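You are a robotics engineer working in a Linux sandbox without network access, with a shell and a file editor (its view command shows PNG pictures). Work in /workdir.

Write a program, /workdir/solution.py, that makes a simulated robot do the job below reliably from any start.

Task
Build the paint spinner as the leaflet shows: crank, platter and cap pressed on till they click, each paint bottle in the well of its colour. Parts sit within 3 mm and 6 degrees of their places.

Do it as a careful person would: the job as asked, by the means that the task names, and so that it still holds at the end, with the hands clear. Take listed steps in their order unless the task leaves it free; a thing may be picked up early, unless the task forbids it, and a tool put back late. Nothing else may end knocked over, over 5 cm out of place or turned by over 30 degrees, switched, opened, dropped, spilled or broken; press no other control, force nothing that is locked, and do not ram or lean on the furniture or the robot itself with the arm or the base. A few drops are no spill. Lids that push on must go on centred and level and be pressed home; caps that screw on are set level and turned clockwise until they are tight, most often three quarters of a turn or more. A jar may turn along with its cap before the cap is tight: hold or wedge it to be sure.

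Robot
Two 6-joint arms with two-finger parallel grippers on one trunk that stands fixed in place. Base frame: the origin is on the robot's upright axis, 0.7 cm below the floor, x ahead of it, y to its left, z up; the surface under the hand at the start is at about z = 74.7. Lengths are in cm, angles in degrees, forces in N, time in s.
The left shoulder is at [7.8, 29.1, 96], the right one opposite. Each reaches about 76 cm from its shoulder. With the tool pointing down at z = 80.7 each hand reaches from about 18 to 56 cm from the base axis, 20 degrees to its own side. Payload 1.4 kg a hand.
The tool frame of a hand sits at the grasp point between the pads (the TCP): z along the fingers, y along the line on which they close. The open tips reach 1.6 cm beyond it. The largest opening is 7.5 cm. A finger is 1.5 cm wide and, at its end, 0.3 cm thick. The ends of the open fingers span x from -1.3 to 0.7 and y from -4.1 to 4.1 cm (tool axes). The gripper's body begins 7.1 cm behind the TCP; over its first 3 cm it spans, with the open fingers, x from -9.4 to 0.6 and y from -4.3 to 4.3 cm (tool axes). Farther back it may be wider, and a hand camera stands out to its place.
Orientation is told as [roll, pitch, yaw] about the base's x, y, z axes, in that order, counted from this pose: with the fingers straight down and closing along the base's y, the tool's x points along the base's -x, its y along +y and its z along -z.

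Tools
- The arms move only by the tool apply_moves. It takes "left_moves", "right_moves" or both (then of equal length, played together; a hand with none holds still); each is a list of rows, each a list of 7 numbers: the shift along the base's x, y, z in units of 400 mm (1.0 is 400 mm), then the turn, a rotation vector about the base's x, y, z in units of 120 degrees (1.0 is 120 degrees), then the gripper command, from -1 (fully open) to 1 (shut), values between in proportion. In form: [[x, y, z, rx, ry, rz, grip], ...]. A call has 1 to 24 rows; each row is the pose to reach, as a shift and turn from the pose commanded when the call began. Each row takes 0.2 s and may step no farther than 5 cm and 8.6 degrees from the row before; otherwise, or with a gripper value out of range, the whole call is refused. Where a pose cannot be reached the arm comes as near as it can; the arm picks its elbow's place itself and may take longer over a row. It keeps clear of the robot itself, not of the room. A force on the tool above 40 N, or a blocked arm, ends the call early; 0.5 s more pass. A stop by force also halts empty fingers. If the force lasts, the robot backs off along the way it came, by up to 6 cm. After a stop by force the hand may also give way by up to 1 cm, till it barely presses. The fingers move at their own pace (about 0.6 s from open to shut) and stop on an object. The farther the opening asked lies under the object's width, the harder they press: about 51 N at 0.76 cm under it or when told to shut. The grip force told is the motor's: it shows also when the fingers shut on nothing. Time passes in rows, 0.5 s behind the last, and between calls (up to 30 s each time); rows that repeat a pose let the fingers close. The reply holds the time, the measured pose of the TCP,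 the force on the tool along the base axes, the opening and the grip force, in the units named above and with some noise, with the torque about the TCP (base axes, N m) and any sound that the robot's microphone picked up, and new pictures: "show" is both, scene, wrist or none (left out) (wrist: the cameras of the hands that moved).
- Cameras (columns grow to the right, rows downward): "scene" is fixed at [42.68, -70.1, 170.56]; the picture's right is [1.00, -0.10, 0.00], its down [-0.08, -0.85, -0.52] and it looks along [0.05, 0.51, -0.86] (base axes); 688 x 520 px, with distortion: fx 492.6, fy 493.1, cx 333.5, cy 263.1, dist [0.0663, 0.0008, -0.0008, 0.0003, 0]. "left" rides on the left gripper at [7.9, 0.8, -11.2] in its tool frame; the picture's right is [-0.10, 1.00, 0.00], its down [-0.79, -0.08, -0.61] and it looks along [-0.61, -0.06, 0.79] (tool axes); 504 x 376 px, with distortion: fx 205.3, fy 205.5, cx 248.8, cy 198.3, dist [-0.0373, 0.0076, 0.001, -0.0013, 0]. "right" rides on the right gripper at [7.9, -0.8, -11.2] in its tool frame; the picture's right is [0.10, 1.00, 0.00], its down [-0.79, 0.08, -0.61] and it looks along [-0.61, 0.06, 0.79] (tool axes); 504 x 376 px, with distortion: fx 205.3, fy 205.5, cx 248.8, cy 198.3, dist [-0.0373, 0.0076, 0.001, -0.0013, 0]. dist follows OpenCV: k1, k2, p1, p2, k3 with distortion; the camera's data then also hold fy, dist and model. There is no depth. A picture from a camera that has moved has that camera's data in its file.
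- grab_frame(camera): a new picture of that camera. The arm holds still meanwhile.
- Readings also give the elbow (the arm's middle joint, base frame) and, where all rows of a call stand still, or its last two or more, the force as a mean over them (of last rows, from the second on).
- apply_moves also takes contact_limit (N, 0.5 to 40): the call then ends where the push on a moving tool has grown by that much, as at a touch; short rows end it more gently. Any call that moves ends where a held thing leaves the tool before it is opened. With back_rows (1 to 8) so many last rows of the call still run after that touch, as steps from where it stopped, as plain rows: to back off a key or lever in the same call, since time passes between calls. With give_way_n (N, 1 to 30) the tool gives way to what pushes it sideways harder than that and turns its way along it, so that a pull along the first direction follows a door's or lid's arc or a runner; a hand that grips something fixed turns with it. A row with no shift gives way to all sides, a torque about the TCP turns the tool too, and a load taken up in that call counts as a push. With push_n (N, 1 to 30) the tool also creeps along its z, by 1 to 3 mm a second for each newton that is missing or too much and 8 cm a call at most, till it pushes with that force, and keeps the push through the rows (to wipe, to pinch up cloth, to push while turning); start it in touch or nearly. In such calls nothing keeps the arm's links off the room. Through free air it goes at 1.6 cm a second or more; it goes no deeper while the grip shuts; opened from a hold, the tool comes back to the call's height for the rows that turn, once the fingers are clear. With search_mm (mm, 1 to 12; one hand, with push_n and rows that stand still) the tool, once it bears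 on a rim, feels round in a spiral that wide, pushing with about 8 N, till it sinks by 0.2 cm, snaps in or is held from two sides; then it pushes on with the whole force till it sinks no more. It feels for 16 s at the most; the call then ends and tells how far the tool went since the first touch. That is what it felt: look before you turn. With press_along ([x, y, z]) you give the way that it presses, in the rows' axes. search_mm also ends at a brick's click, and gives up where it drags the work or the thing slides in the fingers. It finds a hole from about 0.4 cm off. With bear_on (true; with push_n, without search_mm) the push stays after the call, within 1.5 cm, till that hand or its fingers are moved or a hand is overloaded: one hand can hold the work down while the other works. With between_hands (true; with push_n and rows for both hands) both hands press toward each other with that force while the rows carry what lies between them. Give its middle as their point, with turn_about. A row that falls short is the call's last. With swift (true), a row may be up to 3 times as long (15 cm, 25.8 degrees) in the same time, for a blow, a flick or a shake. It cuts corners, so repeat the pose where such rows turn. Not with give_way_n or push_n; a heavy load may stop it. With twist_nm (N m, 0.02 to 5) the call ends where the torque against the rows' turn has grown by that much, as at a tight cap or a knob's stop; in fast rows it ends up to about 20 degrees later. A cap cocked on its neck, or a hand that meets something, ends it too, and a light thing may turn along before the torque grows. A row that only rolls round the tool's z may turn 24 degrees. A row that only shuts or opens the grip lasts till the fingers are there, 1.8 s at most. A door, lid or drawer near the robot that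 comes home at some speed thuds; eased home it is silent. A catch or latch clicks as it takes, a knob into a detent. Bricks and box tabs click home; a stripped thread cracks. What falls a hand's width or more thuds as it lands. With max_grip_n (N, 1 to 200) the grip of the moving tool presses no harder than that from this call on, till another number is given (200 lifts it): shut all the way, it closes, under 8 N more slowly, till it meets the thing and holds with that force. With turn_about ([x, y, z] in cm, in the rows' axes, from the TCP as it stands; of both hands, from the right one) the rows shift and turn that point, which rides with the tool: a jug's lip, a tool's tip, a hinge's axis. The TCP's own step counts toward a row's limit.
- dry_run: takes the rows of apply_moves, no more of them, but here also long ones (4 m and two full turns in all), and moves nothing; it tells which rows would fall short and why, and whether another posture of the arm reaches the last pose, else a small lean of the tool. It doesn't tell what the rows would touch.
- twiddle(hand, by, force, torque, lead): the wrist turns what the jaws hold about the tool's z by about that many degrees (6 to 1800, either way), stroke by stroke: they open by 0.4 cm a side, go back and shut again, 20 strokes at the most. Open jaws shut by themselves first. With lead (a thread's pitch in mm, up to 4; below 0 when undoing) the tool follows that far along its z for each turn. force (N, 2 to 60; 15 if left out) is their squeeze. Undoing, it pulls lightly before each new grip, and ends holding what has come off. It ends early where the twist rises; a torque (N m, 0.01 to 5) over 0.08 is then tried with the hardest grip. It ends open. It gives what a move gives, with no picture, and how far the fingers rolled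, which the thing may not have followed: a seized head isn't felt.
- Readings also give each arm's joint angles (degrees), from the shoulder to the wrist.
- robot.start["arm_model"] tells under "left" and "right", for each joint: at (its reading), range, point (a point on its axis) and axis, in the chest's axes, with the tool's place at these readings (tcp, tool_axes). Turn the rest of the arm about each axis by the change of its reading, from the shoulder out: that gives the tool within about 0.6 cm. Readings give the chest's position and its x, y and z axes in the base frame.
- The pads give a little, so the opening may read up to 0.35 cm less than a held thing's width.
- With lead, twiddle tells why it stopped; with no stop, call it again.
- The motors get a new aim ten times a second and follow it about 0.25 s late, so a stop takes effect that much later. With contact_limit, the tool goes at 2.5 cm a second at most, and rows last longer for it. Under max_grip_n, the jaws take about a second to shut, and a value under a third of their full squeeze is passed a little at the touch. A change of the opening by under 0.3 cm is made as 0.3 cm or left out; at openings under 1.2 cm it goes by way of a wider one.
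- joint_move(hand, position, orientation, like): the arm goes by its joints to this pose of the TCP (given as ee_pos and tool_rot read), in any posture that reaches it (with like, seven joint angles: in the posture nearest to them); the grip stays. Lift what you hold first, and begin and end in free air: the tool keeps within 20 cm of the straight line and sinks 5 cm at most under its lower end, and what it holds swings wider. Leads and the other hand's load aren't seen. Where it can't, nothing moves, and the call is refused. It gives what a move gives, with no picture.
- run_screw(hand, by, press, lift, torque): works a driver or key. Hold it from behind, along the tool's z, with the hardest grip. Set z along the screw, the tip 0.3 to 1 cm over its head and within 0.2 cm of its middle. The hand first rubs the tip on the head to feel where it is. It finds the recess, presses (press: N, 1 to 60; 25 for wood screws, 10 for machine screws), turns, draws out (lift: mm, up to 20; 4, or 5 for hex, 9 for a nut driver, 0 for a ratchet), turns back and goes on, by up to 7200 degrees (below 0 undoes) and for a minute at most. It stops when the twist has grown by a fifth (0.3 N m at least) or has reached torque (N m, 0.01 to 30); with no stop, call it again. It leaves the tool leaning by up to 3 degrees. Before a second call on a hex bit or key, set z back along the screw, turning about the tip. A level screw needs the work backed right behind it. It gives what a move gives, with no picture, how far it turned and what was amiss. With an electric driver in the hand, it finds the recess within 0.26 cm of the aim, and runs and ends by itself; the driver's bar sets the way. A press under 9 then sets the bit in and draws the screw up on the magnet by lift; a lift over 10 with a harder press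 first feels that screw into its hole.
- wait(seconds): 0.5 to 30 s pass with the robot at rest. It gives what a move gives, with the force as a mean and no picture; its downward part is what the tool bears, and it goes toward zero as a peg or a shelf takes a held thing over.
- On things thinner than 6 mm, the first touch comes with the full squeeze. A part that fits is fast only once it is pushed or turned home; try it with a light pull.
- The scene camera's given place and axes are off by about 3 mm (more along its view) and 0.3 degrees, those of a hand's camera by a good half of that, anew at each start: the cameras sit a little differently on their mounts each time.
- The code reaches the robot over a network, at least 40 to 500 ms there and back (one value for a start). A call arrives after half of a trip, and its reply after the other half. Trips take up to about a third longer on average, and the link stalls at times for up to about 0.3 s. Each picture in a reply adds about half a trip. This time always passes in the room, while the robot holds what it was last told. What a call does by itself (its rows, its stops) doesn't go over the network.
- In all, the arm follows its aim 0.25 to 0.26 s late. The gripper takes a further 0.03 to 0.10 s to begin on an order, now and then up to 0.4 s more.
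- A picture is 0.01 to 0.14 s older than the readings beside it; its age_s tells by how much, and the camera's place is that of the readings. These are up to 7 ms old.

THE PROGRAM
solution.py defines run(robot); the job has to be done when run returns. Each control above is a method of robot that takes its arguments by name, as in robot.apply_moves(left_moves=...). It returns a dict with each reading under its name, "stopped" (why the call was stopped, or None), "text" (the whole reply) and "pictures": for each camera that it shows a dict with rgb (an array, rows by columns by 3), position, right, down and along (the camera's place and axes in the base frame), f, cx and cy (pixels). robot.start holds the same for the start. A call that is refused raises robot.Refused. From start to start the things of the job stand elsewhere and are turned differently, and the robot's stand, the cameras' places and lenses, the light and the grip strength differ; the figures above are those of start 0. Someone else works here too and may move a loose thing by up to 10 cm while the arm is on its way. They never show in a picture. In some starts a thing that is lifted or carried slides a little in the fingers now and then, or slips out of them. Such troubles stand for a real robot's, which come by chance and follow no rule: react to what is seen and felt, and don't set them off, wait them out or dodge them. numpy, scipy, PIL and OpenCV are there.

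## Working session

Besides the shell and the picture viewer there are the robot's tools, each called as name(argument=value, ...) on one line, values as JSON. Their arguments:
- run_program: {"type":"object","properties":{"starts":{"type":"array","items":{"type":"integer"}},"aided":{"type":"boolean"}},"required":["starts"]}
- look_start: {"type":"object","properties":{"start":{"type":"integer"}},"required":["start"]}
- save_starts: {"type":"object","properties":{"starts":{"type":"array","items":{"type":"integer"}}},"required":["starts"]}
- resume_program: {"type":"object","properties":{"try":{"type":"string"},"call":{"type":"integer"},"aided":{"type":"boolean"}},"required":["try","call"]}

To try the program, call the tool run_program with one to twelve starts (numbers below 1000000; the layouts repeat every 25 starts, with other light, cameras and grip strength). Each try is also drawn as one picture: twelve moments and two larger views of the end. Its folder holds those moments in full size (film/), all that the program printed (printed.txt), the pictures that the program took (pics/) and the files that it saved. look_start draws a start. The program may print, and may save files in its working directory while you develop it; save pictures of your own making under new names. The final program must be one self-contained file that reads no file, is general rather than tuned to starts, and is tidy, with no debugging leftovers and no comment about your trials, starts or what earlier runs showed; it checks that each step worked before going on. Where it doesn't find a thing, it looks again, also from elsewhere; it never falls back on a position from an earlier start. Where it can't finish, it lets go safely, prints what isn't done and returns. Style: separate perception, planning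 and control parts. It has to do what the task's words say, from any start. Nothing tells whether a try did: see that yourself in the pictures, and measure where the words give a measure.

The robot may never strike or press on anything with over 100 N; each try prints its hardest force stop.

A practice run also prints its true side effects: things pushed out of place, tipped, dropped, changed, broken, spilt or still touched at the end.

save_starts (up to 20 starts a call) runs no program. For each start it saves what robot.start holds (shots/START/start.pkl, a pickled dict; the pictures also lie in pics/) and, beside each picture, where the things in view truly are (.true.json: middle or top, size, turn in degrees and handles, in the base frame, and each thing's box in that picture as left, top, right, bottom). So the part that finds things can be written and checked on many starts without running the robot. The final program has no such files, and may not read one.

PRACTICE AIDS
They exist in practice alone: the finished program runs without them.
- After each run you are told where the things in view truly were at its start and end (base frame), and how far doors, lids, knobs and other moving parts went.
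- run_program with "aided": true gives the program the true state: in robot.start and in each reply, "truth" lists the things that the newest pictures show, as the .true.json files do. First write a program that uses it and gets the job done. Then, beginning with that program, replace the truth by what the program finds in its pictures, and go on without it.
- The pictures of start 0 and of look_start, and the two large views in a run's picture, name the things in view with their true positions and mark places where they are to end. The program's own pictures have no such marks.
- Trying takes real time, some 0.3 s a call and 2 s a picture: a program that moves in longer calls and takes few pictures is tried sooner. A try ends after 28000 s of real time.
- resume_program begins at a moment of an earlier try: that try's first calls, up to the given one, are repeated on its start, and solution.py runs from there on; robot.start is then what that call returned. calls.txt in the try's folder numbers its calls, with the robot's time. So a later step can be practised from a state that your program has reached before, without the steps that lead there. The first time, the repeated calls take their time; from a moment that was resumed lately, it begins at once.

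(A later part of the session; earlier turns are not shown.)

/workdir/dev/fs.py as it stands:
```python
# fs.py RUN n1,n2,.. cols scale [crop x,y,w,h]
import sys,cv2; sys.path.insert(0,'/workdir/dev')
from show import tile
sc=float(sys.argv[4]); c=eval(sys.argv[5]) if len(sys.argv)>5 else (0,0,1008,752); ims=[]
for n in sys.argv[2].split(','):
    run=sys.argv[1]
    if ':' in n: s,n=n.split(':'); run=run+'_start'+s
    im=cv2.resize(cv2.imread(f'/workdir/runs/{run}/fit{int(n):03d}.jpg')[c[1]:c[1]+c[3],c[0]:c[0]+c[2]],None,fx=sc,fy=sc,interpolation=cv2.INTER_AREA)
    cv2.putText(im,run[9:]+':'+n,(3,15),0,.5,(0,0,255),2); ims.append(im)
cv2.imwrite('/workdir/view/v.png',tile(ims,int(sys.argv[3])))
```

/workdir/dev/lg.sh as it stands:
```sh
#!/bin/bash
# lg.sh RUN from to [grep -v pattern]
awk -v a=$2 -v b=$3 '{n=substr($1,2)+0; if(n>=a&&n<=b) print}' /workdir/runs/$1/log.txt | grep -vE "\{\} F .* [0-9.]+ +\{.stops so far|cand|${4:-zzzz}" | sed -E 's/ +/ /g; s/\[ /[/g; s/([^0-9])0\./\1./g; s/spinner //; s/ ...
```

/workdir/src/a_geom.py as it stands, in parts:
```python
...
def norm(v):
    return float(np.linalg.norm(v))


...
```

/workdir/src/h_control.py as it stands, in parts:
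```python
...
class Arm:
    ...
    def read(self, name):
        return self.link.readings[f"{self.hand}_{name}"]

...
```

run_program(starts=[50,51,52,53,54,55,56,57,58,59])

```text
start 50: the program ran to its end; ended at 764 s after 415 calls; force stops 0; side effects: none; picture: runs/035_start50/film.png
truly, at the start (base frame, cm): spinner base middle [52.5, 5.3, 77.0], turned -89.0 degrees; red gear middle [77.7, -26.5, 77.3], turned -136.0 degrees; yellow gear middle [42.7, -51.5, 75.3], turned 65.0 degrees; blue gear middle [74.0, -40.8, 76.9], turned 41.0 degrees; gear bridge middle [48.7, -24.8, 76.9], turned -84.0 degrees; splash guard middle [45.7, 44.9, 77.1], turned -84.0 degrees; round card middle [35.0, 31.0, 77.1], turned -84.0 degrees; red paint bottle middle [42.3, -23.7, 79.0], turned -173.0 degrees; yellow paint bottle middle [59.8, -27.0, 79.0], turned 23.0 degrees; blue paint bottle middle [36.4, 4.9, 78.2], turned 145.0 degrees; orange crank middle [34.3, -27.0, 75.3], turned 83.0 degrees; black platter middle [50.8, 30.5, 76.6], turned 77.0 degrees; purple cap middle [32.0, 15.5, 75.3], turned 120.0 degrees; bowl board middle [40.2, 38.4, 76.0], turned -84.0 degrees; gear board middle [49.2, -24.8, 75.1], turned -84.0 degrees
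truly, at the end (base frame, cm): spinner base middle [52.6, 5.3, 77.0], turned -89.0 degrees; yellow gear middle [55.1, 6.8, 77.4], turned -97.0 degrees; blue gear middle [55.2, -0.1, 79.0], turned -125.0 degrees; gear bridge middle [55.1, 4.6, 79.9], turned -89.0 degrees; splash guard middle [54.9, 11.3, 81.9], turned -128.0 degrees; round card middle [55.7, 11.0, 84.9], turned -158.0 degrees; red paint bottle middle [42.3, -23.7, 79.0], turned -173.0 degrees; yellow paint bottle middle [59.8, -27.0, 79.0], turned 23.0 degrees; blue paint bottle middle [36.4, 4.9, 78.2], turned 145.0 degrees; orange crank middle [55.3, -1.4, 82.8], turned -87.0 degrees; black platter middle [54.9, 11.4, 83.3], turned 56.0 degrees; purple cap middle [32.0, 15.5, 75.3], turned 120.0 degrees; bowl board middle [40.2, 38.4, 76.0], turned -84.0 degrees
Stopped: no grip on the round card is in reach.
Not done: round card, purple cap, blue paint bottle, yellow paint bottle, red paint bottle.

start 51: the program ran to its end; ended at 773 s after 488 calls; force stops 0; side effects: none; picture: runs/035_start51/film.png
truly, at the start (base frame, cm): spinner base middle [46.9, 1.9, 76.6], turned -86.0 degrees; red gear middle [37.9, -36.2, 77.6], turned -38.0 degrees; yellow gear middle [60.2, -23.4, 75.7], turned -12.0 degrees; blue gear middle [55.5, -36.6, 77.2], turned -88.0 degrees; gear bridge middle [46.2, -29.4, 76.4], turned -88.0 degrees; splash guard middle [54.5, 48.8, 76.6], turned -159.0 degrees; round card middle [40.3, 26.9, 76.6], turned -80.0 degrees; red paint bottle middle [37.4, -47.4, 77.7], turned 49.0 degrees; yellow paint bottle middle [49.4, -49.7, 77.7], turned 103.0 degrees; blue paint bottle middle [34.7, -12.0, 77.7], turned 100.0 degrees; orange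 crank middle [30.0, -29.4, 74.5], turned -2.0 degrees; black platter middle [66.9, 31.9, 75.3], turned -16.0 degrees; purple cap middle [30.6, 38.1, 75.7], turned 11.0 degrees; gear board middle [46.7, -29.4, 74.7], turned -88.0 degrees; bowl board middle [45.0, 34.7, 75.5], turned -80.0 degrees
truly, at the end (base frame, cm): spinner base middle [46.9, 1.9, 76.6], turned -86.0 degrees; blue gear middle [49.7, -3.4, 78.5], turned 118.0 degrees; gear bridge middle [49.4, 1.3, 79.4], turned -86.0 degrees; splash guard middle [48.9, 8.1, 81.4], turned 152.0 degrees; round card middle [48.9, 8.0, 82.8], turned -47.0 degrees; red paint bottle middle [40.7, 0.4, 79.7], turned 141.0 degrees; yellow paint bottle middle [41.1, -4.6, 79.7], turned -172.0 degrees; blue paint bottle middle [41.4, -9.5, 79.7], turned 98.0 degrees; orange crank middle [49.8, -4.7, 82.3], turned -87.0 degrees; black platter middle [48.9, 8.0, 82.8], turned -46.0 degrees; purple cap middle [48.9, 8.0, 84.2], turned -53.0 degrees; bowl board middle [45.0, 34.7, 75.5], turned -80.0 degrees; gear board middle [46.6, -29.7, 74.7], turned -88.0 degrees
The paint spinner is built.

start 52: the program ran to its end; ended at 896 s after 552 calls; force stops 0; side effects: none; picture: runs/035_start52/film.png
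truly, at the start (base frame, cm): spinner base middle [53.2, -1.2, 76.4], turned -93.0 degrees; red gear middle [29.7, -23.1, 76.6], turned 105.0 degrees; yellow gear middle [69.3, -20.6, 74.7], turned 129.0 degrees; blue gear middle [62.4, -47.8, 76.7], turned -123.0 degrees; gear bridge middle [48.1, -31.5, 76.2], turned -93.0 degrees; splash guard middle [60.6, 42.7, 76.4], turned 0.0 degrees; round card middle [47.5, 23.7, 76.4], turned -90.0 degrees; red paint bottle middle [36.7, -22.1, 78.3], turned 73.0 degrees; yellow paint bottle middle [43.0, -49.1, 77.5], turned -101.0 degrees; blue paint bottle middle [37.0, -1.4, 77.5], turned -13.0 degrees; orange crank middle [33.6, -14.4, 74.3], turned 60.0 degrees; black platter middle [35.4, 8.5, 75.1], turned 170.0 degrees; purple cap middle [49.5, 34.4, 75.5], turned -172.0 degrees; gear board middle [48.6, -31.5, 74.4], turned -93.0 degrees; bowl board middle [53.5, 30.5, 75.3], turned -90.0 degrees
truly, at the end (base frame, cm): spinner base middle [53.2, -1.2, 76.4], turned -93.0 degrees; yellow gear middle [55.8, 0.1, 76.8], turned -26.0 degrees; blue gear middle [55.4, -6.8, 78.3], turned 92.0 degrees; gear bridge middle [55.7, -2.2, 79.2], turned -93.0 degrees; splash guard middle [56.1, 4.6, 81.2], turned -45.0 degrees; round card middle [56.0, 4.6, 82.5], turned -117.0 degrees; red paint bottle middle [47.0, -2.0, 79.5], turned 114.0 degrees; yellow paint bottle middle [46.7, -7.0, 79.5], turned -29.0 degrees; blue paint bottle middle [46.4, -11.9, 79.5], turned -31.0 degrees; orange crank middle [55.3, -8.1, 82.1], turned -96.0 degrees; black platter middle [56.0, 4.6, 82.6], turned 160.0 degrees; purple cap middle [56.0, 4.6, 84.0], turned 163.0 degrees
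The paint spinner is built.

start 53: the program ran to its end; ended at 2528 s after 1385 calls; force stops 0; side effects: none; picture: runs/035_start53/film.png
truly, at the start (base frame, cm): spinner base middle [45.4, 9.3, 77.5], turned -85.0 degrees; red gear middle [31.5, 2.0, 77.7], turned -6.0 degrees; yellow gear middle [56.5, -16.4, 76.5], turned 58.0 degrees; blue gear middle [51.6, -27.6, 78.1], turned -84.0 degrees; gear bridge middle [41.9, -21.0, 77.3], turned -84.0 degrees; splash guard middle [39.2, 53.5, 77.5], turned 8.0 degrees; round card middle [29.8, 33.2, 77.5], turned -82.0 degrees; red paint bottle middle [24.0, 1.7, 78.6], turned -80.0 degrees; yellow paint bottle middle [42.3, -38.7, 78.6], turned -137.0 degrees; blue paint bottle middle [64.9, -28.0, 78.6], turned 133.0 degrees; orange crank middle [27.3, -18.8, 75.8], turned -171.0 degrees; black platter middle [42.6, 35.0, 77.0], turned -82.0 degrees; purple cap middle [59.2, 39.4, 75.8], turned 31.0 degrees; gear board middle [42.4, -21.0, 75.6], turned -84.0 degrees; bowl board middle [34.8, 40.7, 76.4], turned -82.0 degrees
truly, at the end (base frame, cm): spinner base middle [45.4, 8.6, 77.5], turned -86.0 degrees; blue gear middle [48.3, 3.4, 79.4], turned 95.0 degrees; gear bridge middle [48.0, 8.0, 80.3], turned -86.0 degrees; splash guard middle [47.4, 14.7, 82.3], turned -111.0 degrees; round card middle [42.7, 27.9, 75.3], turned 172.0 degrees; red paint bottle middle [24.0, 1.7, 78.6], turned -80.0 degrees; yellow paint bottle middle [42.3, -38.7, 78.6], turned -137.0 degrees; blue paint bottle middle [64.9, -28.0, 78.6], turned 133.0 degrees; orange crank middle [48.4, 2.1, 83.2], turned -87.0 degrees; black platter middle [47.5, 14.8, 83.7], turned -117.0 degrees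; purple cap middle [59.2, 39.4, 75.8], turned 31.0 degrees; bowl board middle [30.3, 41.8, 76.4], turned -91.0 degrees
Stopped: no steady grip on the round card is to be had.
Not done: round card, purple cap, blue paint bottle, yellow paint bottle, red paint bottle.

start 54: the program ran to its end; ended at 803 s after 529 calls; force stops 0; side effects: none; picture: runs/035_start54/film.png
truly, at the start (base frame, cm): spinner base middle [50.3, -4.4, 76.8], turned -91.0 degrees; red gear middle [30.1, -29.7, 77.1], turned -55.0 degrees; yellow gear middle [63.1, -28.0, 75.9], turned 172.0 degrees; blue gear middle [62.7, -44.8, 77.5], turned -17.0 degrees; gear bridge middle [48.7, -33.8, 76.7], turned -90.0 degrees; splash guard middle [60.0, 37.1, 76.9], turned -79.0 degrees; round card middle [42.3, 21.7, 76.9], turned -88.0 degrees; red paint bottle middle [52.5, -60.4, 78.0], turned 68.0 degrees; yellow paint bottle middle [55.9, -24.6, 78.8], turned 139.0 degrees; blue paint bottle middle [40.1, -55.1, 78.0], turned -129.0 degrees; orange crank middle [52.4, -50.7, 74.8], turned -33.0 degrees; black platter middle [55.3, 22.3, 76.4], turned -88.0 degrees; purple cap middle [42.7, 34.1, 75.9], turned -61.0 degrees; gear board middle [49.2, -33.8, 74.9], turned -90.0 degrees; bowl board middle [48.0, 28.8, 75.8], turned -88.0 degrees
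truly, at the end (base frame, cm): spinner base middle [50.3, -4.4, 76.8], turned -91.0 degrees; yellow gear middle [52.8, -3.0, 77.2], turned 43.0 degrees; blue gear middle [52.8, -9.9, 78.8], turned 168.0 degrees; gear bridge middle [52.9, -5.2, 79.7], turned -91.0 degrees; splash guard middle [52.9, 1.6, 81.7], turned -119.0 degrees; round card middle [52.9, 1.6, 83.0], turned -146.0 degrees; red paint bottle middle [44.1, -5.4, 80.0], turned 153.0 degrees; yellow paint bottle middle [44.1, -10.4, 80.0], turned -179.0 degrees; blue paint bottle middle [44.1, -15.4, 80.0], turned -73.0 degrees; orange crank middle [52.7, -11.2, 82.6], turned -93.0 degrees; black platter middle [52.9, 1.6, 83.1], turned -99.0 degrees; purple cap middle [52.9, 1.6, 84.5], turned -81.0 degrees; gear board middle [49.2, -33.8, 74.9], turned -90.0 degrees
The paint spinner is built.

start 55: the program ran to its end; ended at 977 s after 591 calls; force stops 0; side effects: none; picture: runs/035_start55/film.png
truly, at the start (base frame, cm): spinner base middle [47.8, -5.4, 76.3], turned -90.0 degrees; red gear middle [37.4, -35.8, 77.4], turned -34.0 degrees; yellow gear middle [63.1, -15.3, 74.6], turned -7.0 degrees; blue gear middle [60.7, -47.9, 76.8], turned -59.0 degrees; gear bridge middle [45.1, -34.3, 76.2], turned -91.0 degrees; splash guard middle [63.2, 38.6, 76.4], turned -139.0 degrees; round card middle [43.8, 24.8, 76.3], turned -96.0 degrees; red paint bottle middle [47.0, -52.9, 77.5], turned 93.0 degrees; yellow paint bottle middle [44.0, -52.2, 74.7], turned -178.0 degrees; blue paint bottle middle [32.8, -28.8, 78.3], turned 147.0 degrees; orange crank middle [61.9, -38.0, 74.2], turned 126.0 degrees; black platter middle [56.3, 21.3, 75.9], turned 92.0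 degrees; purple cap middle [31.5, 3.7, 74.6], turned -169.0 degrees; gear board middle [45.6, -34.3, 74.4], turned -91.0 degrees; bowl board middle [50.4, 31.0, 75.3], turned -96.0 degrees
truly, at the end (base frame, cm): spinner base middle [47.8, -5.4, 76.3], turned -90.0 degrees; blue gear middle [50.2, -10.8, 78.3], turned 134.0 degrees; gear bridge middle [50.2, -6.2, 79.2], turned -90.0 degrees; splash guard middle [50.2, 0.7, 81.2], turned -165.0 degrees; round card middle [50.3, 0.7, 82.5], turned -100.0 degrees; red paint bottle middle [41.5, -6.3, 79.5], turned -168.0 degrees; yellow paint bottle middle [41.6, -11.4, 79.5], turned -1.0 degrees; blue paint bottle middle [41.5, -16.3, 79.5], turned 164.0 degrees; orange crank middle [50.2, -12.2, 82.1], turned -94.0 degrees; black platter middle [50.3, 0.6, 82.6], turned 71.0 degrees; purple cap middle [50.3, 0.6, 83.9], turned -153.0 degrees; gear board middle [45.6, -34.3, 74.4], turned -91.0 degrees
The paint spinner is built.

start 56: the program ran to its end; ended at 832 s after 510 calls; force stops 0; side effects: none; picture: runs/035_start56/film.png
truly, at the start (base frame, cm): spinner base middle [48.6, -1.5, 77.7], turned -91.0 degrees; red gear middle [28.6, -34.3, 78.2], turned -129.0 degrees; yellow gear middle [77.0, -34.6, 76.0], turned 60.0 degrees; blue gear middle [53.2, -39.6, 78.3], turned -91.0 degrees; gear bridge middle [44.3, -31.9, 77.5], turned -91.0 degrees; splash guard middle [63.0, 42.4, 77.7], turned -136.0 degrees; round card middle [42.9, 25.7, 77.7], turned -91.0 degrees; red paint bottle middle [30.7, -12.7, 78.8], turned -41.0 degrees; yellow paint bottle middle [55.0, -54.5, 78.8], turned 77.0 degrees; blue paint bottle middle [62.2, -12.8, 78.8], turned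 179.0 degrees; orange crank middle [58.5, -22.5, 76.2], turned -164.0 degrees; black platter middle [55.9, 25.5, 77.2], turned -91.0 degrees; purple cap middle [36.4, 7.0, 76.0], turned 30.0 degrees; gear board middle [44.8, -31.9, 75.7], turned -91.0 degrees; bowl board middle [49.0, 32.4, 76.6], turned -91.0 degrees
truly, at the end (base frame, cm): spinner base middle [48.6, -1.5, 77.7], turned -91.0 degrees; yellow gear middle [51.2, -0.1, 78.1], turned -105.0 degrees; blue gear middle [51.0, -7.0, 79.6], turned 100.0 degrees; gear bridge middle [51.1, -2.4, 80.5], turned -91.0 degrees; splash guard middle [51.2, 4.4, 82.5], turned -159.0 degrees; round card middle [51.3, 4.5, 83.8], turned -115.0 degrees; red paint bottle middle [42.4, -2.4, 80.8], turned -35.0 degrees; yellow paint bottle middle [42.3, -7.4, 80.8], turned 170.0 degrees; blue paint bottle middle [42.2, -12.4, 80.8], turned -178.0 degrees; orange crank middle [50.9, -8.4, 83.4], turned -93.0 degrees; black platter middle [51.3, 4.4, 83.9], turned -115.0 degrees; purple cap middle [51.3, 4.4, 85.3], turned -9.0 degrees; gear board middle [44.8, -32.0, 75.7], turned -92.0 degrees; bowl board middle [49.0, 32.4, 76.6], turned -91.0 degrees
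The paint spinner is built.

start 57: the program ran to its end; ended at 692 s after 401 calls; force stops 0; side effects: none; picture: runs/035_start57/film.png
truly, at the start (base frame, cm): spinner base middle [47.2, 11.7, 77.5], turned -99.0 degrees; red gear middle [60.5, 1.4, 77.7], turned 165.0 degrees; yellow gear middle [31.6, 11.7, 75.8], turned -160.0 degrees; blue gear middle [42.6, -41.8, 77.3], turned -39.0 degrees; gear bridge middle [40.5, -18.4, 77.3], turned -96.0 degrees; splash guard middle [55.6, 58.5, 77.4], turned -110.0 degrees; round card middle [38.0, 40.6, 77.5], turned -105.0 degrees; red paint bottle middle [27.1, -21.1, 79.4], turned 169.0 degrees; yellow paint bottle middle [50.1, -22.4, 79.4], turned 116.0 degrees; blue paint bottle middle [69.1, -33.6, 78.6], turned 161.0 degrees; orange crank middle [47.6, -11.1, 76.2], turned 63.0 degrees; black platter middle [56.5, 35.8, 77.0], turned -58.0 degrees; purple cap middle [31.7, 52.6, 76.2], turned -52.0 degrees; bowl board middle [45.5, 45.7, 76.4], turned -105.0 degrees; gear board middle [41.0, -18.5, 75.6], turned -96.0 degrees
truly, at the end (base frame, cm): spinner base middle [47.2, 11.7, 77.5], turned -99.0 degrees; yellow gear middle [49.9, 12.7, 77.9], turned 7.0 degrees; blue gear middle [48.9, 5.9, 79.4], turned 151.0 degrees; gear bridge middle [49.6, 10.5, 80.3], turned -99.0 degrees; splash guard middle [50.6, 17.3, 82.3], turned -139.0 degrees; round card middle [50.6, 16.9, 83.8], turned -131.0 degrees; red paint bottle middle [27.1, -21.1, 79.4], turned 169.0 degrees; yellow paint bottle middle [50.1, -22.4, 79.4], turned 115.0 degrees; blue paint bottle middle [69.1, -33.6, 78.6], turned 161.0 degrees; orange crank middle [48.7, 4.6, 83.2], turned -99.0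 degrees; black platter middle [50.6, 17.2, 83.7], turned -81.0 degrees; purple cap middle [31.7, 52.6, 76.2], turned -52.0 degrees; bowl board middle [45.5, 45.7, 76.4], turned -105.0 degrees
Stopped: no grip on the round card is in reach.
Not done: round card, purple cap, blue paint bottle, yellow paint bottle, red paint bottle.

start 58: the program ran to its end; ended at 738 s after 491 calls; force stops 0; side effects: none; picture: runs/035_start58/film.png
truly, at the start (base frame, cm): spinner base middle [51.9, 13.3, 76.7], turned -86.0 degrees; red gear middle [39.2, -4.7, 77.7], turned 170.0 degrees; yellow gear middle [55.5, -16.4, 75.8], turned -92.0 degrees; blue gear middle [69.3, -21.5, 76.5], turned -105.0 degrees; gear bridge middle [45.9, -17.6, 76.5], turned -92.0 degrees; splash guard middle [58.2, 56.0, 76.7], turned -19.0 degrees; round card middle [45.0, 38.7, 76.7], turned -87.0 degrees; red paint bottle middle [37.6, 12.4, 77.8], turned -97.0 degrees; yellow paint bottle middle [35.2, -18.4, 78.6], turned 118.0 degrees; blue paint bottle middle [31.9, 5.2, 77.8], turned 101.0 degrees; orange crank middle [34.7, -37.7, 74.6], turned -173.0 degrees; black platter middle [58.0, 39.4, 76.2], turned -87.0 degrees; purple cap middle [39.7, 63.6, 75.0], turned 132.0 degrees; bowl board middle [50.6, 45.8, 75.6], turned -87.0 degrees; gear board middle [46.4, -17.7, 74.8], turned -92.0 degrees
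truly, at the end (base frame, cm): spinner base middle [51.9, 13.3, 76.7], turned -86.0 degrees; yellow gear middle [54.3, 14.9, 77.1], turned 82.0 degrees; blue gear middle [54.8, 8.0, 78.6], turned 74.0 degrees; gear bridge middle [54.4, 12.7, 79.5], turned -86.0 degrees; splash guard middle [53.9, 19.5, 81.5], turned -85.0 degrees; round card middle [53.9, 19.4, 82.9], turned -92.0 degrees; red paint bottle middle [45.7, 11.9, 79.8], turned 153.0 degrees; yellow paint bottle middle [46.1, 6.8, 79.8], turned 160.0 degrees; blue paint bottle middle [46.4, 1.8, 79.8], turned 115.0 degrees; orange crank middle [54.8, 6.7, 82.4], turned -88.0 degrees; black platter middle [53.9, 19.5, 82.9], turned -111.0 degrees; purple cap middle [53.9, 19.5, 84.3], turned 61.0 degrees; bowl board middle [50.6, 45.8, 75.6], turned -87.0 degrees
The paint spinner is built.

start 59: the program ran to its end; ended at 955 s after 556 calls; force stops 0; side effects: none; picture: runs/035_start59/film.png
truly, at the start (base frame, cm): spinner base middle [51.3, 15.5, 76.6], turned -89.0 degrees; red gear middle [70.9, 3.3, 76.8], turned -57.0 degrees; yellow gear middle [57.8, -40.5, 74.9], turned -65.0 degrees; blue gear middle [64.2, -26.7, 77.2], turned -138.0 degrees; gear bridge middle [52.0, -15.2, 76.4], turned -84.0 degrees; splash guard middle [51.1, 59.8, 76.6], turned -158.0 degrees; round card middle [42.3, 43.0, 76.6], turned -92.0 degrees; red paint bottle middle [32.8, -16.0, 77.7], turned -126.0 degrees; yellow paint bottle middle [37.3, 0.4, 77.7], turned 98.0 degrees; blue paint bottle middle [35.6, -25.6, 77.7], turned 34.0 degrees; orange crank middle [41.1, -10.8, 75.3], turned -9.0 degrees; black platter middle [55.3, 42.6, 76.1], turned -92.0 degrees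; purple cap middle [30.5, 29.0, 74.9], turned -98.0 degrees; bowl board middle [48.5, 49.6, 75.5], turned -92.0 degrees; gear board middle [52.5, -15.2, 74.6], turned -84.0 degrees
truly, at the end (base frame, cm): spinner base middle [57.6, 15.4, 76.6], turned -88.0 degrees; yellow gear middle [60.1, 16.9, 77.0], turned -148.0 degrees; blue gear middle [60.3, 10.0, 78.5], turned 68.0 degrees; gear bridge middle [60.2, 14.6, 79.4], turned -88.0 degrees; splash guard middle [59.9, 21.4, 81.4], turned 168.0 degrees; round card middle [60.0, 21.4, 82.7], turned -159.0 degrees; red paint bottle middle [51.4, 14.2, 79.7], turned -19.0 degrees; yellow paint bottle middle [51.6, 9.3, 79.7], turned 69.0 degrees; blue paint bottle middle [51.8, 4.2, 79.7], turned 65.0 degrees; orange crank middle [60.4, 8.7, 82.3], turned -86.0 degrees; black platter middle [60.0, 21.5, 82.8], turned -126.0 degrees; purple cap middle [60.0, 21.5, 84.2], turned -17.0 degrees; bowl board middle [48.5, 49.6, 75.5], turned -92.0 degrees
The paint spinner is built.
```

```bash
cd /workdir && for s in 50 57; do a=$(grep "===== round card" runs/035_start$s/log.txt | head -1 | sed -E 's/\[([0-9]+).*/\1/'); echo "### $s"; dev/lg.sh 035_start$s $a $((a+60)) "base spinner" 150 | head -42; done
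```

```text
### 50
[322] platter fill .99 1.00
[322] ===== round card
[322] plan round card right 15.11 slant 73.24 [48. 79. 57. -19. 54. -68.] [4.2 . .07] 5.45 None
[326] fit#129 track round card .97 131 at [35.33 30.86 78.01] tilt .3
[326] fit#130 track bowl board 1.00 172 at [40.61 38.31 76.89] tilt .4
[326] plan round card right 11.50 slant 73.18 [48. 77. 61. -23. 50. -71.] [4.2 . .07] 5.45 None
[337] . r 3 [. . .] {'max_grip_n': 200} F [-2.4, -2.3, 2.2] gap .06 51.20 
[340] fit#131 held.8 round card .62 84 at [35.45 30.91 81.3 ] tilt 16.8
[340] fit#132 held3.0 round card .73 60 at [39.02 30.46 81.92] tilt 15.1
[342] fit#133 held.05 round card .31 84 at [55.06 11.02 88.14] tilt 13.8
[342] fit#134 held.8 round card .68 76 at [55.51 10.3 88.43] tilt 11.5
[342] fit#135 held3.0 round card .67 79 at [55.43 10.28 88.51] tilt 10.7
[342] held change [-.85 .27 -.12] [-2.76 -8.12 -1.45]
[345] fit#137 held.05 round card .83 76 at [55.18 10.97 87.93] tilt 13.4
[345] fit#138 held.8 round card .78 79 at [54.96 11.31 87.93] tilt 13.4
[345] fit#139 held3.0 round card .12 97 at [55.14 10.57 90.05] tilt 6.0
[346] hover [.04 .01 1.36] 26.91
[347] . r 4 [. . .] {'push_n': 2} F [-2.1, -1.2, 4.5] gap .06 50.90 
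[348] . r 4 [. . .] {'push_n': 2} F [-2.7, -2.2, 3.4] gap .06 50.60 
[349] seen [-.19 .32 1.08] 
[352] fit#142 held.05 round card .72 75 at [54.79 10.97 87.57] tilt 14.0
[352] fit#143 held.8 round card .57 89 at [53.85 12.15 87.62] tilt 14.4
[352] fit#144 held3.0 round card .56 70 at [54.58 11.22 87.12] tilt 13.0
[353] hover [.11 -.25 1.44] 27.08
[354] . r 4 [. . .] {'push_n': 2} F [-2.0, -1.6, 3.3] gap .06 50.60 
[355] . r 4 [. . .] {'push_n': 2} F [-.3, -.3, 1.8] gap .06 51.20 
[356] . r 4 [. . .] {'push_n': 2} F [-1.8, -1.5, 3.8] gap .06 51.30 
[357] seen [-.1 .15 1.12] 
[360] fit#147 held.05 round card .61 76 at [54.84 10.93 87.52] tilt 14.1
[360] fit#148 held.8 round card .56 93 at [53.8 12.23 87.61] tilt 15.1
[360] fit#149 held3.0 round card .83 46 at [53.31 12.18 86.82] tilt 17.2
[360] held change [1.92 -.85 -.03] [2.7 20.51 2.35]
[361] hover [.08 -.24 1.36] 27.60
[362] . r 4 [. . .] {'push_n': 2} F [-1.4, -2.0, 2.8] gap .06 51.10 
[363] . r 4 [. . .] {'push_n': 2} F [-2.1, -2.1, 2.9] gap .06 50.90 
[364] seen [-.18 -.04 .26] 
[378] fit#157 lost round card .00 33 at [55.13 10.69 83.81] tilt .1
[380] fit#159 track round card .86 95 at [55.89 10.45 85.56] tilt 20.6
[380] ON BASE [.43 .75 1.64] 20.64 -57.22 
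[380] TROUBLE the round card is not on its seat
### 57
[329] platter fill .99 1.00
[329] ===== round card
[329] plan round card right 9.68 slant 73.49 [67. 84. 49. -25. 6. 94.] [4.2 . .07] 5.45 None
[334] fit#129 track round card .97 139 at [38.82 40.04 78.89] tilt .8
[334] plan round card right 8.62 slant 73.58 [67. 83. 49. -24. 4. 94.] [4.2 . .07] 5.45 None
[342] . r 3 [. . .] {'max_grip_n': 200} F [-1.7, -1.9, .0] gap .05 54.80 
[344] fit#130 held.8 round card .94 79 at [38.56 40.18 82.16] tilt 17.1
[344] held change [-.29 -.13 -. ] [-.31 -2.52 -.27]
[346] fit#131 held.05 round card .94 80 at [50.66 16.8 88.6 ] tilt 13.5
[348] fit#133 held.05 round card .94 80 at [51.35 16.29 88.49] tilt 13.6
[350] hover [. .06 1.48] 27.03
[351] . r 4 [. . .] {'push_n': 2} F [-2.4, -1.7, 1.2] gap .05 54.90 
[352] seen [.08 .07 .23] 
[361] fit#139 lost round card .80 25 at [51.25 16.54 84.4 ] tilt 3.1
[363] fit#141 lost round card .78 23 at [51.02 16.14 84.63] tilt 2.0
[367] TROUBLE the round card is not on its seat
[370] fit#144 track round card .84 67 at [50.66 16.15 84.4 ] tilt 1.3
[372] fit#145 track round card .77 64 at [50.85 16.38 84.22] tilt 2.1
[372] fit#146 track base .89 56 at [47.24 11.2 78.08] tilt .5
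[372] TROUBLE no grip on the round card is in reach
[374] fit#147 track round card 1.00 64 at [50.67 16.08 84.42] tilt .9
[376] fit#148 track round card 1.00 58 at [50.77 16.34 84.37] tilt 1.4
[376] TROUBLE no grip on the round card is in reach
[378] fit#149 track round card .98 65 at [50.66 16.04 84.42] tilt 1.0
[380] fit#150 track round card 1.00 58 at [50.72 16.31 84.36] tilt 1.2
[380] TROUBLE no grip on the round card is in reach
[382] fit#151 track round card .98 65 at [50.62 16.06 84.47] tilt 1.0
[384] fit#152 track round card 1.00 57 at [50.77 16.37 84.38] tilt 1.5
[384] TROUBLE no grip on the round card is in reach
[386] fit#153 track round card 1.00 65 at [50.61 16.1 84.38] tilt 1.0
[388] fit#154 track round card 1.00 58 at [50.81 16.34 84.43] tilt 1.7
[388] TROUBLE no grip on the round card is in reach
```

```bash
cd /workdir && python3 dev/fs.py 035 50:131,50:134,50:141,50:149,50:152,50:159,57:137,57:139,57:143 3 0.5; s=53; a=$(grep "===== round card" runs/035_start$s/log.txt | head -1 | sed -E 's/\[([0-9]+).*/\1/'); echo "### $s"; dev/lg.sh 035_start$s $a $((a+130)) "base spinner" 170 | head -60; dev/lg.sh 035_start57 352 368 zzz 120; dev/lg.sh 035_start50 364 380 zzz 120
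```

```text
### 53
[297] platter fill .99 .99
[297] ===== round card
[297] plan round card left 11.69 slant 73.91 [-44. 56. 120. 69. 43. -105.] [4.2 . .07] 5.45 None
[301] fit#127 track round card .99 131 at [29.53 32.43 78.26] tilt 1.2
[301] fit#128 track bowl board .98 121 at [34.61 40.02 76.9 ] tilt 1.3
[301] plan round card left 12.16 slant 73.07 [-44. 54. 120. 70. 42. -108.] [4.2 . .07] 5.45 None
[306] . l 3 [. . .] {'max_grip_n': 200} F [-.8, .5, .7] gap .07 51.80 
[308] fit#129 held.8 round card .31 97 at [29.91 32.43 81.24] tilt 13.5
[308] fit#130 held3.0 round card .33 73 at [27.26 32.15 81.11] tilt 10.6
[308] TROUBLE the round card is not seen in the hand
[309] . l 4 [. . .] {'push_n': 2} F [-1.2, .4, 1.0] gap .07 51.50 
[310] . l 6 [. . .] {'push_n': 2} F [-.3, .9, 2.0] gap .07 51.50 
[311] . l 5 [. . .] {'push_n': 2} F [-.5, .8, 3.2] gap .07 52.40 
[312] . l 4 [. . .] {'push_n': 2} F [.2, 1.1, 3.4] gap .07 52.00 
[318] fit#131 track round card 1.00 144 at [29.31 33. 78.05] tilt 1.8
[318] plan round card left 16.67 slant 73.26 [-46. 53. 127. 61. 49. -107.] [4.2 . .07] 5.45 None
[322] fit#132 track round card 1.00 130 at [29.8 32.59 78.29] tilt 1.2
[322] fit#133 track bowl board .99 130 at [34.62 40.02 76.92] tilt 1.3
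[322] plan round card left 13.63 slant 73.06 [-45. 53. 124. 64. 48. -106.] [4.2 . .07] 5.45 None
[328] . l 3 [. . .] {'max_grip_n': 200} F [-.9, .4, 1.6] gap .07 50.90 
[330] fit#134 held.8 round card .64 72 at [29.07 32.58 81.61] tilt 16.9
[330] fit#135 held3.0 round card .91 46 at [27.8 32.61 81.86] tilt 14.7
[330] held change [-2.08 -.29 -.39] [2.78 -20. .58]
[333] fit#136 held.05 round card .96 47 at [47.22 14.56 88.37] tilt 14.0
[335] fit#138 held.05 round card .96 47 at [47.07 14.64 87.94] tilt 13.6
[336] hover [-. -.02 1.39] 14.51
[337] . l 4 [. . .] {'push_n': 2} F [-.5, .1, 1.7] gap .07 50.90 
[338] . l 4 [. . .] {'push_n': 2} F [-.3, .9, 3.9] gap .07 50.50 
[339] . l 4 [. . .] {'push_n': 2} F [-1.7, -.5, 3.5] gap .07 50.70 
[340] seen [.04 -.13 1.12] 
[343] fit#141 held.05 round card .96 47 at [47.18 14.71 87.88] tilt 13.9
[345] hover [-.08 .17 1.48] 14.53
[346] . l 4 [. . .] {'push_n': 2} F [-.6, -.7, 3.0] gap .07 51.10 
[347] . l 4 [. . .] {'push_n': 2} F [-1.3, -.3, 4.3] gap .07 51.30 
[348] seen [.11 .06 1.09] 
[351] fit#144 held.05 round card .96 47 at [47. 14.59 87.83] tilt 13.5
[353] hover [-.16 .06 1.31] 14.43
[354] . l 4 [. . .] {'push_n': 2} F [-1.9, -.8, 3.0] gap .07 51.40 
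[355] . l 4 [. . .] {'push_n': 2} F [-.3, .3, 3.7] gap .07 50.90 
[356] seen [.06 .03 1.12] 
[359] fit#147 held.05 round card .96 47 at [47.15 14.7 87.84] tilt 13.7
[361] hover [-.1 -.05 1.43] 14.37
[362] . l 4 [. . .] {'push_n': 2} F [-.4, .2, 2.0] gap .07 51.00 
[363] . l 4 [. . .] {'push_n': 2} F [-.7, -.1, 3.8] gap .07 51.10 
[364] seen [.05 -.06 1.14] 
[367] fit#150 held.05 round card .96 47 at [47.13 14.7 87.77] tilt 13.7
[369] hover [-.06 .09 1.39] 14.57
[370] . l 4 [. . .] {'push_n': 2} F [-1.1, -.5, 3.7] gap .07 51.20 
[371] . l 4 [. . .] {'push_n': 2} F [-1.9, .5, 3.8] gap .07 50.30 
[372] seen [.03 .13 1.11] 
[376] fit#153 held.05 round card .96 47 at [47.07 14.65 87.79] tilt 13.9
[380] hover [-.2 -.03 1.2 ] 14.30
[381] . l 4 [. . .] {'push_n': 2} F [-.5, .4, 2.7] gap .07 50.90 
[382] . l 4 [. . .] {'push_n': 2} F [.3, .8, 4.0] gap .07 51.10 
[383] seen [. -.18 1.13] 
[386] fit#156 held.05 round card .96 47 at [47.08 14.67 87.84] tilt 13.9
[388] hover [.07 -.04 1.45] 14.55
[389] . l 4 [. . .] {'push_n': 2} F [.7, 1.4, 1.1] gap .07 51.00 
[390] . l 4 [. . .] {'push_n': 2} F [-.5, 1.4, 3.5] gap .07 51.00 
[391] . l 4 [. . .] {'push_n': 2} F [-1.7, 1.8, 4.4] gap .07 51.20 
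[352] fit#135 base base .78 244 at [47.77 10.81 78.47] tilt .4
[352] seen [.08 .07 .23] 
[357] fit#136 base base 1.00 47 at [48.09 11.03 78.24] tilt .2
[357] fit#137 base base 1.00 46 at [48.09 11.03 78.24] tilt .2
[361] fit#138 base base .89 92 at [47.81 11.24 78.16] tilt .1
[361] fit#139 lost round card .80 25 at [51.25 16.54 84.4 ] tilt 3.1
[363] fit#140 base base .94 99 at [47.84 11.01 78.3 ] tilt .2
[363] fit#141 lost round card .78 23 at [51.02 16.14 84.63] tilt 2.0
[365] fit#142 base base 1.00 39 at [47.97 11.02 78.39] tilt .0
[365] fit#143 base base 1.00 40 at [47.97 11.02 78.39] tilt .1
[367] TROUBLE the round card is not on its seat
[364] fit#151 base base .91 241 at [52.3 4.9 77.68] tilt .1
[364] seen [-.18 -.04 .26] 
[370] fit#152 base base .98 43 at [52.51 4.46 77.97] tilt .4
[370] fit#153 base base .98 44 at [52.5 4.44 77.98] tilt .5
[374] fit#154 base base 1.00 34 at [52.51 5. 77.68] tilt .2
[374] fit#155 base base 1.00 35 at [52.5 5. 77.67] tilt .2
[378] fit#156 base base .92 87 at [52.66 4.68 77.75] tilt .1
[378] fit#157 lost round card .00 33 at [55.13 10.69 83.81] tilt .1
[380] fit#158 base base 1.00 56 at [52.69 4.87 77.84] tilt .1
[380] fit#159 track round card .86 95 at [55.89 10.45 85.56] tilt 20.6
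[380] ON BASE [.43 .75 1.64] 20.64 -57.22 
[380] TROUBLE the round card is not on its seat
```

View /workdir/view/v.png

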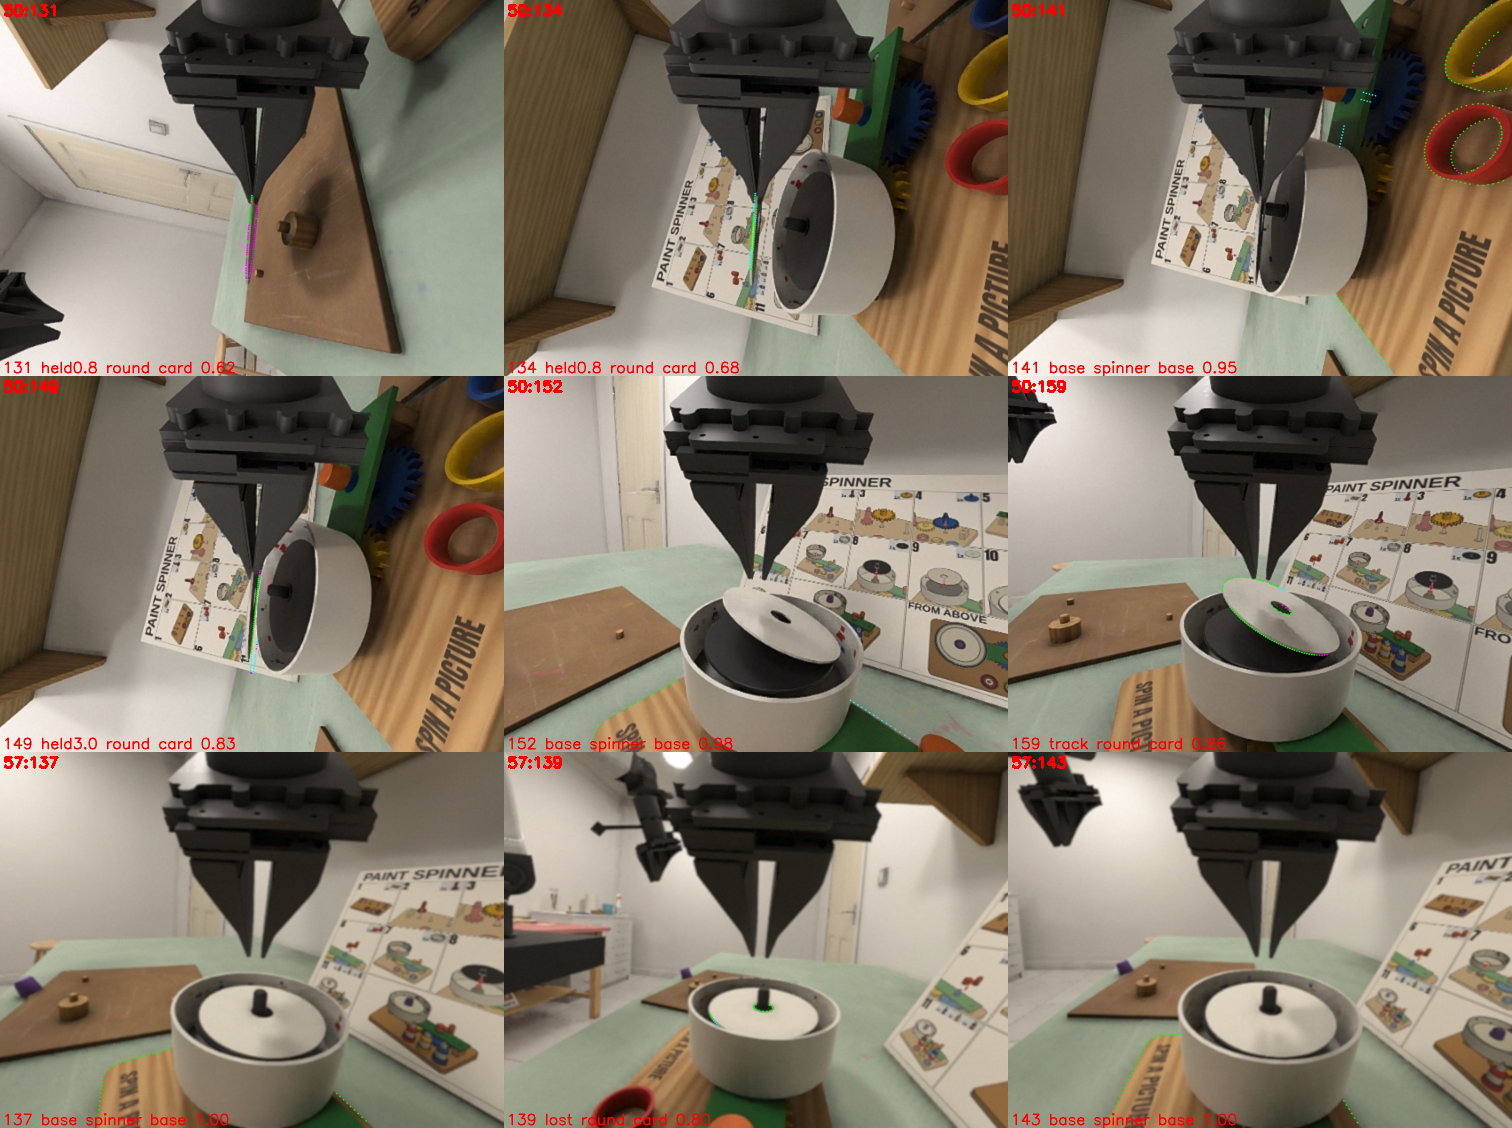

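```bash
cd /workdir && cat > /tmp/c.py <<'EOF'
import re,glob,numpy as np
for f in sorted(glob.glob('runs/0[23]*/log.txt')):
    if int(f[5:8])<24: continue
    L=open(f).read().split('=====')
    for sec in L:
        if sec.startswith(' round card'):
            o=[]
            for l in sec.split('\n'):
                m=re.search(r'seen \[(.*?)\] T \[(.*?)\] tilt (\d+)',l)
                if m:
                    a=np.fromstring(m[1],sep=' ');b=np.fromstring(m[2],sep=' ')
                    o.append(f'z{a[2]:.2f} e{np.linalg.norm((a-b)[:2]):.2f} t{m[3]}')
                m=re.search(r'held change \[(.*?)\] \[(.*?)\]',l)
                if m: o.append('HC'+str(np.fromstring(m[1],sep=' ').round(1)).replace(' ',',')+f'{np.fromstring(m[2],sep=" ")[1]:.0f}')
            if o: print(f[5:-8].replace('_start',':'),' | '.join(o)[:150])
EOF
python3 /tmp/c.py 2>/dev/null; ls runs/035_start50/film | head -20; grep -c scene runs/035_start50/calls.txt
```

```text
024:6 HC[-0.,,-0.2,,0.,]-0 | z-0.15 e0.34 t11
025:0 HC[,0.2,,0.3,-0.,]2 | z0.21 e0.29 t14
025:13 HC[-0.2,-0.4,-0.,]-2 | z0.08 e0.15 t13
025:15 HC[-0.,,-0.3,,0.,]-1 | z-0.16 e0.08 t12
025:20 z-0.19 e0.46 t12
025:7 z-0.21 e0.13 t12
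025:9 HC[,0.1,-0.3,-0.,]1 | z0.08 e0.16 t13
026:1 HC[-0.,,-0.2,-0.,]-0 | z0.15 e0.30 t14
026:3 z-0.81 e25.02 t0 | HC[-1.2,-0.6,-0.1]-8 | HC[-0.2,,1.7,-0.1]-3 | z-0.80 e25.07 t0 | HC[-0.8,-1.2,,0.,]-4 | z-0.67 e25.19 t0 | HC[-0.6,,1.6,-0.7]-5 | z
026:4 z-0.12 e0.18 t12
026:8 HC[-0.,,-0.3,-0.1]0 | z-0.03 e0.23 t13
028:10 HC[-0.2,-0.1,-0.,]-2 | z-0.22 e0.31 t11
028:11 z-0.19 e0.23 t12
028:12 HC[-0.2,-0.1,,0.,]-2 | z-0.07 e0.35 t12
028:16 HC[0.2,0.,,0.,]1 | z-0.06 e0.31 t13
028:17 HC[-0.4,,0.,,-0.,]-3 | z-0.19 e0.31 t12
028:3 z1.16 e0.19 t13 | z-0.08 e0.21 t13
028:32 z-0.19 e0.10 t12
029:10 HC[-0.2,-0.1,-0.,]-2 | z-0.14 e0.30 t12
029:14 HC[-0.3,-0.2,,0.,]-3 | z-0.18 e0.15 t12
029:18 z-0.27 e0.17 t12
029:19 z-0.32 e0.38 t12
029:2 HC[-0.3,-0.1,,0.,]-3 | z-0.13 e0.22 t12
029:21 z0.38 e0.37 t12
029:22 HC[-0.2,-0.3,,0.,]-2 | z-0.17 e0.06 t12
029:24 z-0.26 e0.38 t12
029:5 z-0.14 e0.21 t12
031:14 HC[-0.3,-0.1,,0.,]-3 | z-0.18 e0.12 t12
031:19 z-0.34 e0.29 t12
031:20 z-0.19 e0.46 t12
031:21 z-0.07 e0.33 t12
031:23 HC[0.3,0.2,0.1]2 | z-0.20 e0.04 t12
031:36 z-0.33 e0.17 t12
031:8 HC[,0.,,,0.2,-0.,]0 | z0.27 e0.47 t9
031:9 HC[-0.1,-0.2,-0.,]-1 | z0.14 e0.09 t14
032:14 HC[-0.3,-0.1,,0.,]-3 | z-0.15 e0.15 t12
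035:50 HC[-0.8,,0.3,-0.1]-8 | HC[,1.9,-0.8,-0.,]21
035:51 HC[-0.1,-0.3,-0.,]-1
035:52 HC[-0.7,-0.3,-0.,]-6
035:53 HC[-2.1,-0.3,-0.4]-20
035:54 HC[-0.2,,0.2,,0.1]-2
035:57 HC[-0.3,-0.1,-0.,]-3
035:58 HC[-0.2,-0.,,,0.,]-2
00_0s.png
01_25s.png
02_60s.png
03_106s.png
04_135s.png
05_174s.png
06_229s.png
07_284s.png
08_388s.png
09_483s.png
10_632s.png
11_764s.png
0
```

```bash
cd /workdir && grep -h "max_grip_n': 200" runs/0[23]*/log.txt | sed -E 's/.*gap ([-0-9.]+) ([0-9.]+).*/\1 \2/' | awk '$1<0.3{c[$1]++; if(!($1 in lo)||$2<lo[$1])lo[$1]=$2; if($2>hi[$1])hi[$1]=$2} END{for(k in c) print k,c[k],lo[k],hi[k]}' | sort -n; cat > /tmp/c.py <<'EOF'
import re,glob,numpy as np
for f in sorted(glob.glob('runs/0[23]*/log.txt')):
    if int(f[5:8])<25: continue
    o=[]
    for sec in open(f).read().split('=====')[1:]:
        name=sec.split('\n')[0].strip()
        if 'card' in name: continue
        pushed=False
        for l in sec.split('\n'):
            if 'max_grip_n' in l: pushed=False
            if 'push_n' in l: pushed=True
            m=re.search(r'held change \[(.*?)\] \[(.*?)\]',l)
            if m and not pushed:
                a=np.fromstring(m[1],sep=' ');b=np.fromstring(m[2],sep=' ')
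                if np.linalg.norm(a)>0.6: o.append(f"{name.split()[0][:3]}{name.split()[-1][:4]} {a.round(1)} {np.linalg.norm(b):.0f}".replace('  ',' '))
    if o: print(f[5:-8].replace('_start',':'),' | '.join(o)[:170])
EOF
python3 /tmp/c.py 2>/dev/null | head -40
```

```text
0.00 493 32.00 46.50
0.03 1 55.90 55.90
0.04 2 52.00 59.40
0.05 16 50.80 60.50
0.06 8 49.30 57.90
0.07 19 49.50 59.70
0.08 1 56.90 56.90
0.22 1 54.50 54.50
0.23 1 55.10 55.10
0.24 3 51.00 55.00
0.26 5 53.20 59.50
0.28 2 52.40 55.20
025:20 splguar [ 0.1 0.1 -0.7] 3
025:7 blubott [-0.2 -0.2 -0.6] 0
026:4 blubott [ 0.2 -0.  1. ] 1
029:19 redgear [ 0.2 -0. -0.6] 0 | blubott [ 0.4 0. -0.6] 0 | redbott [ 0.2 0. -0.6] 0
031:19 blubott [ 0.5 -0.1 -0.5] 2 | redbott [ 0.2 -0.1 -0.7] 1
031:20 splguar [ 0.1 0.2 -0.8] 4
031:8 yelbott [ 0.1 -1. -1.9] 22 | yelbott [-0.5 -0.1 0.4] 2
035:50 splguar [-0.4 0. -0.6] 3
035:57 oracran [-0.2 -0.  0.6] 4
035:59 blaplat [0.2 0. 0.6] 2
```

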